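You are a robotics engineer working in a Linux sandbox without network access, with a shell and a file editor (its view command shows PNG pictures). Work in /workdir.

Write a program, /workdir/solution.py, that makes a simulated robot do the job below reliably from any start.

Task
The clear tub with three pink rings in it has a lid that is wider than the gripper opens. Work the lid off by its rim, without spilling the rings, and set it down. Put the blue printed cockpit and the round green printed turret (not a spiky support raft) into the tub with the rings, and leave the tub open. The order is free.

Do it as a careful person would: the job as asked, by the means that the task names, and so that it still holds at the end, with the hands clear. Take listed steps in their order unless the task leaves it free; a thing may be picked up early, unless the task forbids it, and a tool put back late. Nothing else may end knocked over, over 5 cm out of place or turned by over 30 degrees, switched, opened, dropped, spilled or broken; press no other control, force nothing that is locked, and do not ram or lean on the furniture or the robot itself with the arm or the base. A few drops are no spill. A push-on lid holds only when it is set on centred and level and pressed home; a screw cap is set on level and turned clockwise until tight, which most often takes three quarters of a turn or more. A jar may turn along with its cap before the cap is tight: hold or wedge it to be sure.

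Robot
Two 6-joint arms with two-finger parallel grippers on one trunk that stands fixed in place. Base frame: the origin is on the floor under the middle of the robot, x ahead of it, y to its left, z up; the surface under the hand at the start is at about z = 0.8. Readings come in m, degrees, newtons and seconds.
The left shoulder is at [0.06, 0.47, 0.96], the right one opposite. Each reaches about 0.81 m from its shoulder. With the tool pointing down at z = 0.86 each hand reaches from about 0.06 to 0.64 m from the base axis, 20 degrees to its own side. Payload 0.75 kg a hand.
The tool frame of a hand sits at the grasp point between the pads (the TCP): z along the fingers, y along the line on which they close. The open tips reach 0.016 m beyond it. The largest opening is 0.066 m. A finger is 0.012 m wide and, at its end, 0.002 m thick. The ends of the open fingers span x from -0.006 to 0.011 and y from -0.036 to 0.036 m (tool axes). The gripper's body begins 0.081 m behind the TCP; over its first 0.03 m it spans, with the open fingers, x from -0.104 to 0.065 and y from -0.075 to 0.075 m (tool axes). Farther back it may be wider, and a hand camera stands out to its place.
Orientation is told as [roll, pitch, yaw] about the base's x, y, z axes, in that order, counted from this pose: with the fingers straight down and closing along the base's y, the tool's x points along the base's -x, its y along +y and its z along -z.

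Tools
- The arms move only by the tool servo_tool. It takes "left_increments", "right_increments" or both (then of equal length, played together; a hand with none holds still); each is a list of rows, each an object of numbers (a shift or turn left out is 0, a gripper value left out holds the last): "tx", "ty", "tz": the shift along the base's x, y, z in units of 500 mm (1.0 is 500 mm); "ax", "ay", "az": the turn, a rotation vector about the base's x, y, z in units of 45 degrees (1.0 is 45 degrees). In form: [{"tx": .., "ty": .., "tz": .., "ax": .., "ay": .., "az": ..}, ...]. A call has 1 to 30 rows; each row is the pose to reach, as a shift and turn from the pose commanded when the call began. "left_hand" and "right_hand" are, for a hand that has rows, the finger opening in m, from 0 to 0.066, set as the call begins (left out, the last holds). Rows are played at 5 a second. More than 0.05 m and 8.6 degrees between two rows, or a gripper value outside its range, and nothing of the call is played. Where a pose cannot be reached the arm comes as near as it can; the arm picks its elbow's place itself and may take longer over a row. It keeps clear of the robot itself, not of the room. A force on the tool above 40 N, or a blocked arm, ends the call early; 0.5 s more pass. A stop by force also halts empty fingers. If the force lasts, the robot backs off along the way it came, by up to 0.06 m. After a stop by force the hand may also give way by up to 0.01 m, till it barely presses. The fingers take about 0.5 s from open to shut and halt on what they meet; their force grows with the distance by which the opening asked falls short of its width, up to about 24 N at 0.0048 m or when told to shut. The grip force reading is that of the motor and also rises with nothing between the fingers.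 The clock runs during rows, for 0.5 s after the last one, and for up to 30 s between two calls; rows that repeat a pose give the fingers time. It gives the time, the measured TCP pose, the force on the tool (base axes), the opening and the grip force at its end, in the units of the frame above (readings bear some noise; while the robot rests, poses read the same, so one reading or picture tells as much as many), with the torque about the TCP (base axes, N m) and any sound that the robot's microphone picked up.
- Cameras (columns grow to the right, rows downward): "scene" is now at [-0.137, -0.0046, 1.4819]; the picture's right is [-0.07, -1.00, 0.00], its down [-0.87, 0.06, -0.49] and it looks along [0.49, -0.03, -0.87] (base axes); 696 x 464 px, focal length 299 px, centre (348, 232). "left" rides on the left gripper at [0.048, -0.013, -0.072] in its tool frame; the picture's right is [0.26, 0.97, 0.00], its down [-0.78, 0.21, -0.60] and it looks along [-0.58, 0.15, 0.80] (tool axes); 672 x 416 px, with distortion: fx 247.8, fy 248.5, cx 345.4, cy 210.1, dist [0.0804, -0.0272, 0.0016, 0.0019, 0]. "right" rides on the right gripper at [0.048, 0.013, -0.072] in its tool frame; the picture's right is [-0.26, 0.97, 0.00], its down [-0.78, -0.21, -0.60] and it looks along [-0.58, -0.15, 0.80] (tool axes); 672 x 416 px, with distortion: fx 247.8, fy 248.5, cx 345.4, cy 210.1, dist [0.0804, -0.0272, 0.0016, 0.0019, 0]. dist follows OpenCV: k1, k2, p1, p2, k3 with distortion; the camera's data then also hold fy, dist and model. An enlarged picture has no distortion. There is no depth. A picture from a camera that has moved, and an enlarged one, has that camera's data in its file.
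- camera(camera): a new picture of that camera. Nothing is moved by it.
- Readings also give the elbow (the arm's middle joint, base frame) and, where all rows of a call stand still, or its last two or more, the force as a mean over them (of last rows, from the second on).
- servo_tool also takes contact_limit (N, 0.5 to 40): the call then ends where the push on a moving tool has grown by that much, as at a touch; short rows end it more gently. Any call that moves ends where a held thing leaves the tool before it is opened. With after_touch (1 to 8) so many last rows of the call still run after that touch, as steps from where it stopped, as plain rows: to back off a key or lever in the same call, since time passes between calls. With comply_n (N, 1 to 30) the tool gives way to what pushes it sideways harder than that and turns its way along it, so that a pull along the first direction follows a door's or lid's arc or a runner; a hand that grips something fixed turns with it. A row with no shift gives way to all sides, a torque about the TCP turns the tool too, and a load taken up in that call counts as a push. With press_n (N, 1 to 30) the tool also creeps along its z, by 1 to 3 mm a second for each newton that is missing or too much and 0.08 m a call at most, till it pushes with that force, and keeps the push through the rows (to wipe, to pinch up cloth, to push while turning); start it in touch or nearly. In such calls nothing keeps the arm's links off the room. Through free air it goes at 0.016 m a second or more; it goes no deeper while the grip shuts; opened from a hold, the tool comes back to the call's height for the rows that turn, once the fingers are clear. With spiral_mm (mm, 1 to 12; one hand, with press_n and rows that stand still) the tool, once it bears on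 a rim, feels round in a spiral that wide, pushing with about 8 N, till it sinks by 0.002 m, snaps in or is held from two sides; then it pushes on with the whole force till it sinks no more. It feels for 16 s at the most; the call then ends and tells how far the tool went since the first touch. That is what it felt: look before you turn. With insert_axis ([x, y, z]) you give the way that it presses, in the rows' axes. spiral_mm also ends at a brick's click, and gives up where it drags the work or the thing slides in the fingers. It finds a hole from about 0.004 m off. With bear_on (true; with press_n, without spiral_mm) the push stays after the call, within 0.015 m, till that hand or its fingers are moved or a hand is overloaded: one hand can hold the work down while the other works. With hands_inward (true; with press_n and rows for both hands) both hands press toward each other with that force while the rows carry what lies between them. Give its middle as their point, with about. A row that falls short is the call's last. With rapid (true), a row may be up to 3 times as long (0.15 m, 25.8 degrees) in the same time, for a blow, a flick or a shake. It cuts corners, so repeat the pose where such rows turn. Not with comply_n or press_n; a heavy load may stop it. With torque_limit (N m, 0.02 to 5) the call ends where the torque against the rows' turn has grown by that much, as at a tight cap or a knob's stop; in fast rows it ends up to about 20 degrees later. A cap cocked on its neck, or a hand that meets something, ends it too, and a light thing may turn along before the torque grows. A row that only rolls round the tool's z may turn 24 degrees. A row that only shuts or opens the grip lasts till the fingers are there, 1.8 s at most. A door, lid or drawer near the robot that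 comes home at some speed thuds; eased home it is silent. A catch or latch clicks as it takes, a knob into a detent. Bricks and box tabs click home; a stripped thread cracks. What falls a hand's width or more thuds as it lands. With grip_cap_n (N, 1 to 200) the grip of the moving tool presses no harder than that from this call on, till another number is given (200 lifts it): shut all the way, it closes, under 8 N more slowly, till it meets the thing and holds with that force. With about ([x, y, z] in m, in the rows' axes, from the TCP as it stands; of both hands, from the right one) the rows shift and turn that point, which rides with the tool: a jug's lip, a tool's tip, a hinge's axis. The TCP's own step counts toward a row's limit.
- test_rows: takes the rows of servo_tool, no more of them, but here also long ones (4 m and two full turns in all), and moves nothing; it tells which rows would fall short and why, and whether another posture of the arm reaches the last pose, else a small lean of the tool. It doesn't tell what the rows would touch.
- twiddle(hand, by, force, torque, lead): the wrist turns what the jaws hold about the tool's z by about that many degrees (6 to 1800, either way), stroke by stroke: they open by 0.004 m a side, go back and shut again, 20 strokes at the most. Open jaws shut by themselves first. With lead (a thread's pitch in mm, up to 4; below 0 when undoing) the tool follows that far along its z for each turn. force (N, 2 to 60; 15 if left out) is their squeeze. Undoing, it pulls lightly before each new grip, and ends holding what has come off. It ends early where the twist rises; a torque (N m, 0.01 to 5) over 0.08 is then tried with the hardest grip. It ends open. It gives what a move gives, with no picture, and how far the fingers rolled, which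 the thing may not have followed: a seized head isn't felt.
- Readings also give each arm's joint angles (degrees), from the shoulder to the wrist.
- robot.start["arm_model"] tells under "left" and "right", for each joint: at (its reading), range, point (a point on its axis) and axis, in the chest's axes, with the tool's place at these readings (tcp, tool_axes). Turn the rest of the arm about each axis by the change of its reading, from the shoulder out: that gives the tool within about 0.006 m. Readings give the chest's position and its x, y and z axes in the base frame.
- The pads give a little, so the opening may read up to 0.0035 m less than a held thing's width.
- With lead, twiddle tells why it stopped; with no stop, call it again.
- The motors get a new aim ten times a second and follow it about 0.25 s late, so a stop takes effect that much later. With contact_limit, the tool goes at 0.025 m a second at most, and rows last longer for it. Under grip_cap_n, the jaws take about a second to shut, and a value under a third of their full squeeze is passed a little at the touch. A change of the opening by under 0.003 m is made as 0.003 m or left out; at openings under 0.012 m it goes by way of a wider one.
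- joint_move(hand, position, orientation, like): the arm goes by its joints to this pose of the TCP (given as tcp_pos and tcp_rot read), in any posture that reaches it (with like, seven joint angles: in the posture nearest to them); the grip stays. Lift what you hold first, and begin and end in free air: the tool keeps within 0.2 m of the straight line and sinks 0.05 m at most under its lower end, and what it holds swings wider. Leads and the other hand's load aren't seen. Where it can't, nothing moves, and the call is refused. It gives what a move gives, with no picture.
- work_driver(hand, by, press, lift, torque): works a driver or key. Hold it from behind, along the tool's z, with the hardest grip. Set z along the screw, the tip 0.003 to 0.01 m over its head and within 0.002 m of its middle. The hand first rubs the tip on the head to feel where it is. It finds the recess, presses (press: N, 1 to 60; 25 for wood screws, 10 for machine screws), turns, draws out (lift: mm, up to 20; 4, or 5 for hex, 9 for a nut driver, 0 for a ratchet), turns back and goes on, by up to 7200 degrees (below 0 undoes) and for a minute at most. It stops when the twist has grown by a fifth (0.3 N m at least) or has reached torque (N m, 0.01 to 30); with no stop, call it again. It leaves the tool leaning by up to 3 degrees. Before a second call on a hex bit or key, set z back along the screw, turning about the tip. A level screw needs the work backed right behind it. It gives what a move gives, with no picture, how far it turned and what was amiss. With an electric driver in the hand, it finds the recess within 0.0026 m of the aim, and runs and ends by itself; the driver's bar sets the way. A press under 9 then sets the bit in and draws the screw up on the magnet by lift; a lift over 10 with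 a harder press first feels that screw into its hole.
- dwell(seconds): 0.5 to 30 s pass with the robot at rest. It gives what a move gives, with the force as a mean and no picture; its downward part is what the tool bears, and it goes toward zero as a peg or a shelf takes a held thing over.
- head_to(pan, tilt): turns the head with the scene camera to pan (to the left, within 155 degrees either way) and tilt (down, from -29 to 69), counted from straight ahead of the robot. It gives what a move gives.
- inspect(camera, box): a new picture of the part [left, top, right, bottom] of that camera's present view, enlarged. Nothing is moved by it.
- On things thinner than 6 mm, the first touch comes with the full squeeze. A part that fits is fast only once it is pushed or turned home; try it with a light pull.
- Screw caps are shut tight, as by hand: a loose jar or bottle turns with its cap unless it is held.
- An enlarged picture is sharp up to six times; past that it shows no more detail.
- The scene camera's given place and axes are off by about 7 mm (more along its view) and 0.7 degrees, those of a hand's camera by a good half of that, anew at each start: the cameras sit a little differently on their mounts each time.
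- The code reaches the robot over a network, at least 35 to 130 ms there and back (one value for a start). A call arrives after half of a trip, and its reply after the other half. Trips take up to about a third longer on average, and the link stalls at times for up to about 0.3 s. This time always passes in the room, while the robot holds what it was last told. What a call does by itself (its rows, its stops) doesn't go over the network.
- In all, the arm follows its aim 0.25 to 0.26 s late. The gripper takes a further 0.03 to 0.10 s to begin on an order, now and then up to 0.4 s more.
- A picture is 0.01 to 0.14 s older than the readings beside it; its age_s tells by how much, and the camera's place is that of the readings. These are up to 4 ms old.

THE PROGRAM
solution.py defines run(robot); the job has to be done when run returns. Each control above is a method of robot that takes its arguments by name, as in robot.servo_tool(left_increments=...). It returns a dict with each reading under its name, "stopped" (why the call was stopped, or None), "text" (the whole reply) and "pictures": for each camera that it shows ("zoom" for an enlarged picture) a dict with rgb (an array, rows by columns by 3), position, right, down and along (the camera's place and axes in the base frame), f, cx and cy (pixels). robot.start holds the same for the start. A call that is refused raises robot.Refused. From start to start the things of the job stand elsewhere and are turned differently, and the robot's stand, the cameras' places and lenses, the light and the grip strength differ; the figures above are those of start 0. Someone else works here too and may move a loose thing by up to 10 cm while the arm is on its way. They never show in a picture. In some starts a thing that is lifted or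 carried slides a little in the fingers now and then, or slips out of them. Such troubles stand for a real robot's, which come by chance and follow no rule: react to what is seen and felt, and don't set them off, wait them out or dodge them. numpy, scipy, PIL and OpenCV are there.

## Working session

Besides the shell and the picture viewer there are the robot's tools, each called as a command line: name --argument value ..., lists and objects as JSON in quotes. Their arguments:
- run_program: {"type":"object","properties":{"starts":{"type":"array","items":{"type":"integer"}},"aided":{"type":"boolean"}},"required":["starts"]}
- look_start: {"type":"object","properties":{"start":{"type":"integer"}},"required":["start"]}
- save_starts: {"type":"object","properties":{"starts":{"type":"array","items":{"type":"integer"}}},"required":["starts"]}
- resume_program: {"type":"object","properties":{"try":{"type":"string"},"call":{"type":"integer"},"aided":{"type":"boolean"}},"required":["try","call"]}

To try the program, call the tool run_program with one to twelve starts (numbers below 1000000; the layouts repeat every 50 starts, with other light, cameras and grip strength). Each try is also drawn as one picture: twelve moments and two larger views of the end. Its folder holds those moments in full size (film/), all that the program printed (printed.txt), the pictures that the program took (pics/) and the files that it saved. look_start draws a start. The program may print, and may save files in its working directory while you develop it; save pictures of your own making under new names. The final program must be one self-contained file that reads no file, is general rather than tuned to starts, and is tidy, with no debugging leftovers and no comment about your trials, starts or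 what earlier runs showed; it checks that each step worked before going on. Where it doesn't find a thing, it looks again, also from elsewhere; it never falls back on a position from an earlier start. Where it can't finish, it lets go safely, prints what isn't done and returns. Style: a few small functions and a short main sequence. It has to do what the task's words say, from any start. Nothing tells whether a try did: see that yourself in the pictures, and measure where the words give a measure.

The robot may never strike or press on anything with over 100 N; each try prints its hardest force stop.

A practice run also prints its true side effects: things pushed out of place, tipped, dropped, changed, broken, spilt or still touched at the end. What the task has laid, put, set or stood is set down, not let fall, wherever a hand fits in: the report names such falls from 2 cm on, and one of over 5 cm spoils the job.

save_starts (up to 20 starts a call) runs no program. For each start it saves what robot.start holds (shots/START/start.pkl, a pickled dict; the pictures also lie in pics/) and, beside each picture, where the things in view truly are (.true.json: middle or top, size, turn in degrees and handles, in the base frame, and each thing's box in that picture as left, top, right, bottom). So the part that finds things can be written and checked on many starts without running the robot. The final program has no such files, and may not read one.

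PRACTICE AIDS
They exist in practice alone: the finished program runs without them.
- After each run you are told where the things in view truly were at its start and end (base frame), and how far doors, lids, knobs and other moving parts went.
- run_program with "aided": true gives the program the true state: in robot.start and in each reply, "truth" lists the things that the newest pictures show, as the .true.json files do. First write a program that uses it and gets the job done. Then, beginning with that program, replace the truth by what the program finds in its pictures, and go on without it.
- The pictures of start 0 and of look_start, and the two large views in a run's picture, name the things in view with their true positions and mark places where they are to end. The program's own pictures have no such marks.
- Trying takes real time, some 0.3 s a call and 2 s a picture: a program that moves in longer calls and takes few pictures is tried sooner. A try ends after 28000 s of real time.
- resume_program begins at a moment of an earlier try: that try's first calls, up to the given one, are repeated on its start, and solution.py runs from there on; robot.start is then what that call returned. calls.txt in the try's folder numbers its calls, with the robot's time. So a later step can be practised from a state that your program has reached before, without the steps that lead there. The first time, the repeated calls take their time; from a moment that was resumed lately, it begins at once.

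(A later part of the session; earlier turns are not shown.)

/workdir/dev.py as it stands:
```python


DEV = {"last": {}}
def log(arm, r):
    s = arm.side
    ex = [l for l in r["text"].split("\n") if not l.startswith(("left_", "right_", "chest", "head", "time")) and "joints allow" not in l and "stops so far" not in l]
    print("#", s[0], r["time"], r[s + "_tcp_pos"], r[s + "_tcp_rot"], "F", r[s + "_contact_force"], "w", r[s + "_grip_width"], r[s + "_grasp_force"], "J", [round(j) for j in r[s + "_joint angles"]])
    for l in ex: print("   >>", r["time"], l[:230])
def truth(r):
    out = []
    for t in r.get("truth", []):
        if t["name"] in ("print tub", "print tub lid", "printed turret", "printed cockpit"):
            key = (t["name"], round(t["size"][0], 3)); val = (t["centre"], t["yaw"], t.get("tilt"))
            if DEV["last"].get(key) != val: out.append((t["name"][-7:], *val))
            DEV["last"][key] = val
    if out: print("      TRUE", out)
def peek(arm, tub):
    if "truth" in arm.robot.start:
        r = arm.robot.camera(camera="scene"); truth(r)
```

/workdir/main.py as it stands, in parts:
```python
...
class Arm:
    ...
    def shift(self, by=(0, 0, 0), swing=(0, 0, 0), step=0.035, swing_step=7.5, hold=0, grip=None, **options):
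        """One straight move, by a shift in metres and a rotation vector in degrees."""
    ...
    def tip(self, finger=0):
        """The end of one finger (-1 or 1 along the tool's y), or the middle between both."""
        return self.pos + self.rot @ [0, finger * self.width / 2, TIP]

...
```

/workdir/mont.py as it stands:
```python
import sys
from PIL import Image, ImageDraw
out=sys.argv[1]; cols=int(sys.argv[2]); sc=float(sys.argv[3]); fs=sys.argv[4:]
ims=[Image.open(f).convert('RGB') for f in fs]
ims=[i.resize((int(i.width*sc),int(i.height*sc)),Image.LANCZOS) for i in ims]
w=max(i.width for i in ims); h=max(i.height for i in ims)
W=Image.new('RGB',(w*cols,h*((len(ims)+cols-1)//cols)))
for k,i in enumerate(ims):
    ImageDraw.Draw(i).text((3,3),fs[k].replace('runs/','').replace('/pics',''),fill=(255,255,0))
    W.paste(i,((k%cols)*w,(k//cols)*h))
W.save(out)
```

```bash
cd /workdir; sed -n 13,36p runs/013_start9/printed.txt | cut -c1-150; echo; grep -B8 -A6 "181.2 heard" runs/013_start0/printed.txt | cut -c1-150; sed -n 1,30p runs/013_start0/calls.txt | cut -c1-120; ls runs/013_start0/pics | head -30
```

```text
   now Seen(pos=array([ 0.39 , -0.165,  0.874]), yaw=np.float64(0.0), score=np.float32(0.45172524))
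   tips off [ 0.0115 -0.023 ] 0.07900000000000001
# l 22.2 [0.3933, -0.0147, 0.8426] [-1.0, -49.3, -89.4] F [9.4, -6.8, -2.0] w 0.056 0.1 J [45, 39, 0, 89, 70, 35, -99]
# l 23.3 [0.3922, -0.0148, 0.842] [-1.3, -49.3, -89.0] F [9.8, -9.4, -7.8] w 0.056 0.0 J [45, 39, 0, 89, 70, 35, -99]
# l 24.3 [0.3915, -0.0175, 0.8507] [-0.2, -50.0, -90.0] F [10.4, -9.2, -9.4] w 0.056 0.0 J [45, 38, 0, 89, 71, 35, -100]
# l 25.1 [0.392, -0.0181, 0.8549] [0.6, -50.4, -90.9] F [12.7, -13.3, -7.9] w 0.056 0.1 J [45, 38, 0, 89, 71, 35, -100]
# l 26.4 [0.3952, -0.0386, 0.8741] [2.6, -51.6, -92.4] F [-11.7, 13.8, 4.1] w 0.056 0.0 J [47, 38, 0, 85, 68, 35, -96]
# r 27.4 [0.3659, -0.27, 0.8443] [1.4, -59.7, 94.5] F [10.6, -0.2, -5.0] w 0.056 0.1 J [5, 25, 0, 126, 73, 64, -147]
# r 28.4 [0.3654, -0.268, 0.8462] [2.2, -59.8, 93.5] F [13.6, -1.6, -11.4] w 0.056 0.1 J [5, 24, 0, 126, 74, 64, -146]
# r 29.2 [0.3668, -0.268, 0.8508] [0.5, -59.7, 94.8] F [11.9, -3.0, -11.9] w 0.056 0.0 J [5, 24, 0, 126, 74, 64, -146]
# r 32.5 [0.3669, -0.2675, 0.8505] [0.1, -59.5, 95.1] F [6.7, -6.7, -9.5] w 0.056 0.0 J [6, 23, 0, 126, 74, 64, -146]
# r 33.3 [0.3683, -0.2663, 0.8501] [0.0, -59.3, 94.8] F [7.0, -10.2, -9.9] w 0.056 0.2 J [6, 23, 0, 126, 74, 63, -146]
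# r 34.2 [0.3667, -0.2615, 0.8504] [-0.1, -59.4, 95.3] F [3.6, -8.7, -7.5] w 0.056 0.0 J [7, 23, 0, 126, 75, 63, -146]
   >> 34.2 heard: pop
# r 35.0 [0.368, -0.2603, 0.8506] [0.1, -59.4, 94.6] F [1.2, -13.0, -6.3] w 0.0559 0.0 J [7, 23, 0, 126, 75, 63, -146]
# r 35.8 [0.3689, -0.2592, 0.8505] [0.3, -59.3, 94.0] F [-2.5, -16.8, -5.8] w 0.0558 0.0 J [7, 23, 0, 126, 76, 62, -145]
# r 36.9 [0.371, -0.2579, 0.8528] [5.8, -58.8, 88.5] F [-7.2, -13.1, -5.1] w 0.0561 0.1 J [7, 23, 0, 125, 74, 63, -141]
   A [ 0.3977 -0.2426  0.8431] B [ 0.3418 -0.2459  0.846 ]
# r 37.9 [0.3733, -0.2568, 0.8584] [11.8, -58.6, 83.2] F [-10.6, -14.9, 0.5] w 0.0562 0.7 J [7, 23, 0, 124, 72, 64, -136]
   A [ 0.3995 -0.2415  0.8472] B [ 0.3437 -0.2448  0.8532]
# r 39.0 [0.3759, -0.2559, 0.8615] [17.3, -58.1, 78.2] F [-11.9, -17.3, 2.3] w 0.0563 0.5 J [7, 24, 0, 122, 71, 66, -132]
   A [ 0.4017 -0.2408  0.849 ] B [ 0.3461 -0.2437  0.8579]
# r 40.0 [0.3761, -0.2553, 0.8628] [24.0, -57.3, 72.5] F [-12.5, -17.0, 2.4] w 0.0564 1.4 J [7, 25, 0, 121, 70, 68, -128]
   A [ 0.4011 -0.2402  0.8487] B [ 0.3461 -0.2431  0.8611]

# l 173.1 [0.4017, -0.0332, 0.8658] [2.1, -50.3, -110.0] F [-14.8, 16.1, 2.3] w 0.0561 0.0 J [43, 46, 0, 70, 58, 55, -98]
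# r 173.9 [0.3038, -0.2451, 0.851] [1.4, -59.7, 82.2] F [-8.9, -3.1, 5.6] w 0.0561 0.1 J [13, 15, 0, 146, 98, 55, -157]
# r 174.7 [0.3094, -0.2427, 0.8507] [0.6, -59.9, 82.9] F [-10.4, -3.4, 4.6] w 0.0561 0.1 J [14, 15, 0, 145, 98, 55, -157]
# r 177.9 [0.3103, -0.2394, 0.8506] [0.6, -59.9, 82.9] F [-11.0, -7.6, 6.3] w 0.0555 0.0 J [14, 16, 0, 145, 98, 55, -157]
# r 178.7 [0.311, -0.2358, 0.8497] [1.0, -59.9, 82.5] F [-11.7, -9.5, 8.0] w 0.0555 0.0 J [15, 16, 0, 145, 99, 55, -157]
# r 179.6 [0.3112, -0.233, 0.8497] [1.0, -59.8, 82.5] F [-11.6, -11.2, 6.4] w 0.0555 0.1 J [16, 16, 0, 144, 100, 54, -157]
# r 180.4 [0.3113, -0.2315, 0.8497] [1.1, -59.7, 82.4] F [-12.7, -12.1, 7.1] w 0.0555 0.2 J [16, 16, 0, 144, 100, 54, -156]
# r 181.2 [0.3118, -0.2297, 0.8501] [1.1, -59.7, 82.5] F [-12.1, -9.7, 6.2] w 0.0555 0.0 J [16, 16, 0, 144, 100, 54, -156]
   >> 181.2 heard: pop
# r 182.0 [0.3135, -0.227, 0.8498] [1.1, -59.7, 82.3] F [-14.1, -14.5, 8.3] w 0.0552 0.0 J [17, 16, 0, 144, 100, 54, -156]
   >> 182.0 heard: snap
# r 183.0 [0.3143, -0.2262, 0.8509] [7.8, -60.0, 76.5] F [-15.0, -7.0, 7.1] w 0.0555 0.0 J [16, 17, 0, 142, 98, 55, -152]
   A [ 0.3429 -0.2156  0.8411] B [ 0.2879 -0.2091  0.8449]
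# r 184.0 [0.3167, -0.224, 0.8516] [14.5, -60.0, 70.6] F [-15.3, -11.2, 9.0] w 0.0549 0.1 J [16, 18, 0, 141, 96, 56, -147]
   A [ 0.3444 -0.2132  0.8404] B [ 0.2903 -0.2068  0.8473]
1 1.2 s head_to
2 1.3 s camera
3 4.1 s servo_tool
4 6.7 s servo_tool
5 6.8 s camera
6 7.2 s inspect
7 8.1 s camera
8 8.4 s inspect
9 12.3 s servo_tool
10 13.7 s servo_tool
11 14.6 s servo_tool
12 18.0 s servo_tool
13 19.4 s servo_tool
14 20.2 s servo_tool
15 20.3 s inspect
16 22.7 s servo_tool
17 23.5 s servo_tool
18 24.7 s servo_tool
19 25.5 s servo_tool
20 26.3 s servo_tool
21 29.5 s servo_tool
22 30.3 s servo_tool
23 31.1 s servo_tool
24 31.9 s servo_tool
25 33.1 s servo_tool
26 34.2 s servo_tool
27 35.2 s servo_tool
28 36.2 s servo_tool
29 37.2 s servo_tool
30 38.3 s servo_tool
000_left.json
000_left.png
000_right.json
000_right.png
000_scene.json
000_scene.png
002_scene.json
002_scene.png
006_scene.json
006_scene.png
007_zoom.json
007_zoom.png
008_scene.json
008_scene.png
009_zoom.json
009_zoom.png
018_zoom.json
018_zoom.png
051_scene.json
051_scene.png
052_zoom.json
052_zoom.png
061_zoom.json
061_zoom.png
095_scene.json
095_scene.png
096_zoom.json
096_zoom.png
105_zoom.json
105_zoom.png
```

```bash
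cd /workdir; cat > x1.py <<'E'

def run(robot):
    left, right = Arm(robot, "left"), Arm(robot, "right")
    along=np.array([0,1.,0])
    def shots():
        truth(robot.inspect(camera="scene",box=[320,190,460,283])); robot.camera(camera="right"); robot.camera(camera="left")
    shots()
    for i in range(8):
        right.shift(along * np.clip(0.0006 * (18 + right.force @ along), -0.003, 0.004), 3.5 * along, swing_step=2, about=(right.tip(-1) - right.pos).tolist())
        print("   A", right.tip(-1).round(4), "B", right.tip(1).round(4))
        if i in (3,7): shots()
        else: truth(robot.inspect(camera="scene",box=[320,190,460,283]))
E
cat main.py dev.py x1.py > solution.py
```

```text
(no output)
```

resume_program --try "013_start0" --call 24 --aided true

```text
start 0: the program ran to its end; ended at 42 s after 23 calls; force stops 0; side effects: print tub is still touched; picture: runs/014_start0/film.png
truly, at the start (base frame, m): print tub middle [0.33, -0.1, 0.836], turned -90.0 degrees; printed cockpit middle [0.375, 0.044, 0.812], turned -170.0 degrees; printed turret middle [0.401, 0.211, 0.814], turned -140.0 degrees; print tub lid middle [0.33, -0.1, 0.87], turned -90.0 degrees; printed collar middle [0.293, -0.101, 0.825], turned -91.0 degrees; printed collar middle [0.293, -0.153, 0.825], turned -91.0 degrees; printed collar middle [0.294, -0.049, 0.825], turned -91.0 degrees; cockpit print middle [0.59, 0.07, 0.918], turned -90.0 degrees; turret print middle [0.59, 0.132, 0.921], turned -90.0 degrees; support raft middle [0.485, 0.205, 0.81], turned -110.0 degrees; loaded build plate middle [0.59, 0.1, 0.856], turned -90.0 degrees; support raft middle [0.485, -0.325, 0.812], turned -50.0 degrees; plastic scraper middle [0.548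, -0.06, 0.803], turned -15.0 degrees; printed hull middle [0.55, -0.23, 0.815], turned -90.0 degrees; printed cockpit middle [0.57, 0.31, 0.814], turned -70.0 degrees
truly, at the end (base frame, m): print tub middle [0.341, -0.099, 0.836], turned -96.0 degrees; printed cockpit middle [0.375, 0.044, 0.812], turned -170.0 degrees; printed turret middle [0.401, 0.211, 0.814], turned -140.0 degrees; printed collar middle [0.311, -0.045, 0.825], turned -97.0 degrees; printed collar middle [0.298, -0.148, 0.825], turned -97.0 degrees; print tub lid middle [0.341, -0.099, 0.87], turned -96.0 degrees; printed collar middle [0.304, -0.097, 0.825], turned -97.0 degrees; support raft middle [0.485, -0.325, 0.812], turned -50.0 degrees; plastic scraper middle [0.548, -0.06, 0.803], turned -15.0 degrees; printed hull middle [0.55, -0.23, 0.815], turned -90.0 degrees; support raft middle [0.485, 0.205, 0.81], turned -110.0 degrees; cockpit print middle [0.59, 0.07, 0.918], turned -90.0 degrees; loaded build plate middle [0.59, 0.1, 0.856], turned -90.0 degrees; turret print middle [0.59, 0.132, 0.921], turned -90.0 degrees; masking tape middle [0.49, -0.475, 0.809], turned -90.0 degrees; beaker middle [0.59, -0.4, 0.845], turned -90.0 degrees
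      TRUE [('int tub', [0.339, -0.105, 0.836], -96.0, 0), ('cockpit', [0.375, 0.044, 0.812], -170.0, 0), (' turret', [0.401, 0.211, 0.814], -140.0, 0), ('tub lid', [0.339, -0.105, 0.87], -96.0, 0)]
# r 33.3 [0.3262, -0.2147, 0.8515] [7.1, -59.8, 87.9] F [-12.2, -14.6, 8.0] w 0.0552 0.0 J [16, 21, 0, 133, 84, 59, -145]
   A [ 0.3522 -0.199   0.8418] B [ 0.2972 -0.2029  0.8452]
      TRUE [('int tub', [0.34, -0.103, 0.836], -96.0, 0), ('tub lid', [0.34, -0.103, 0.87], -96.0, 0)]
# r 34.4 [0.3267, -0.2133, 0.853] [13.4, -59.7, 82.4] F [-14.1, -16.1, 8.8] w 0.0552 0.1 J [16, 21, 0, 131, 82, 60, -141]
   A [ 0.3521 -0.1976  0.8419] B [ 0.2975 -0.2014  0.8484]
      TRUE [('int tub', [0.34, -0.102, 0.836], -96.0, 0), ('tub lid', [0.34, -0.102, 0.87], -96.0, 0)]
# r 35.6 [0.3274, -0.2125, 0.8547] [20.9, -58.8, 75.8] F [-14.1, -16.5, 8.3] w 0.0552 0.1 J [16, 22, 0, 130, 80, 62, -136]
   A [ 0.3521 -0.1969  0.8419] B [ 0.2979 -0.2005  0.8521]
# r 36.7 [0.3285, -0.2119, 0.8561] [27.1, -58.0, 70.7] F [-13.8, -15.1, 9.3] w 0.0552 0.1 J [16, 23, 0, 128, 79, 64, -132]
   A [ 0.3523 -0.1961  0.8419] B [ 0.2989 -0.2     0.8552]
      TRUE [('int tub', [0.34, -0.101, 0.836], -96.0, 0), ('tub lid', [0.34, -0.101, 0.87], -96.0, 0)]
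# r 38.0 [0.3294, -0.2114, 0.8576] [32.9, -56.6, 65.8] F [-13.6, -16.9, 9.5] w 0.0549 0.0 J [16, 24, 0, 127, 77, 65, -127]
   A [ 0.3522 -0.1957  0.842 ] B [ 0.2999 -0.1995  0.8584]
# r 39.2 [0.3309, -0.2106, 0.859] [38.5, -55.2, 61.3] F [-13.4, -19.2, 11.1] w 0.0546 0.1 J [15, 25, 0, 125, 76, 67, -124]
   A [ 0.3525 -0.1948  0.8422] B [ 0.3017 -0.1988  0.8616]
      TRUE [('int tub', [0.341, -0.1, 0.836], -96.0, 0), ('tub lid', [0.341, -0.1, 0.87], -96.0, 0)]
# r 40.3 [0.3316, -0.2101, 0.8601] [44.2, -53.4, 56.4] F [-12.8, -18.1, 9.2] w 0.0549 0.1 J [15, 26, 0, 124, 75, 69, -120]
   A [ 0.3523 -0.1944  0.8419] B [ 0.3025 -0.1982  0.8647]
# r 41.5 [0.3328, -0.21, 0.8617] [48.5, -51.2, 53.3] F [-13.3, -17.1, 9.8] w 0.0546 0.0 J [15, 27, 0, 122, 74, 71, -116]
   A [ 0.3522 -0.1942  0.8422] B [ 0.3041 -0.1982  0.8679]
      TRUE [('int tub', [0.341, -0.099, 0.836], -96.0, 0), ('tub lid', [0.341, -0.099, 0.87], -96.0, 0)]
```

```bash
cd /workdir; ls runs/014_start0/pics/*.png | tr '\n' ' '; cd runs/014_start0/pics; L=$(ls *_left.png | tail -3); R=$(ls *_right.png | tail -3); Z=$(ls *_zoom.png); set -- $Z; cd /workdir; D=runs/014_start0/pics; python3 mont.py /tmp/m.png 2 1 runs/013_start0/pics/018_zoom.png $D/$(echo $Z | awk '{print $NF}') $D/$(echo $L | awk '{print $1}') $D/$(echo $R | awk '{print $2}')
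```

```text
runs/014_start0/pics/031_zoom.png runs/014_start0/pics/032_right.png runs/014_start0/pics/033_left.png runs/014_start0/pics/035_zoom.png runs/014_start0/pics/037_zoom.png runs/014_start0/pics/040_zoom.png runs/014_start0/pics/042_zoom.png runs/014_start0/pics/043_right.png runs/014_start0/pics/044_left.png runs/014_start0/pics/046_zoom.png runs/014_start0/pics/048_zoom.png runs/014_start0/pics/051_zoom.png runs/014_start0/pics/053_zoom.png runs/014_start0/pics/054_right.png runs/014_start0/pics/055_left.png 
```

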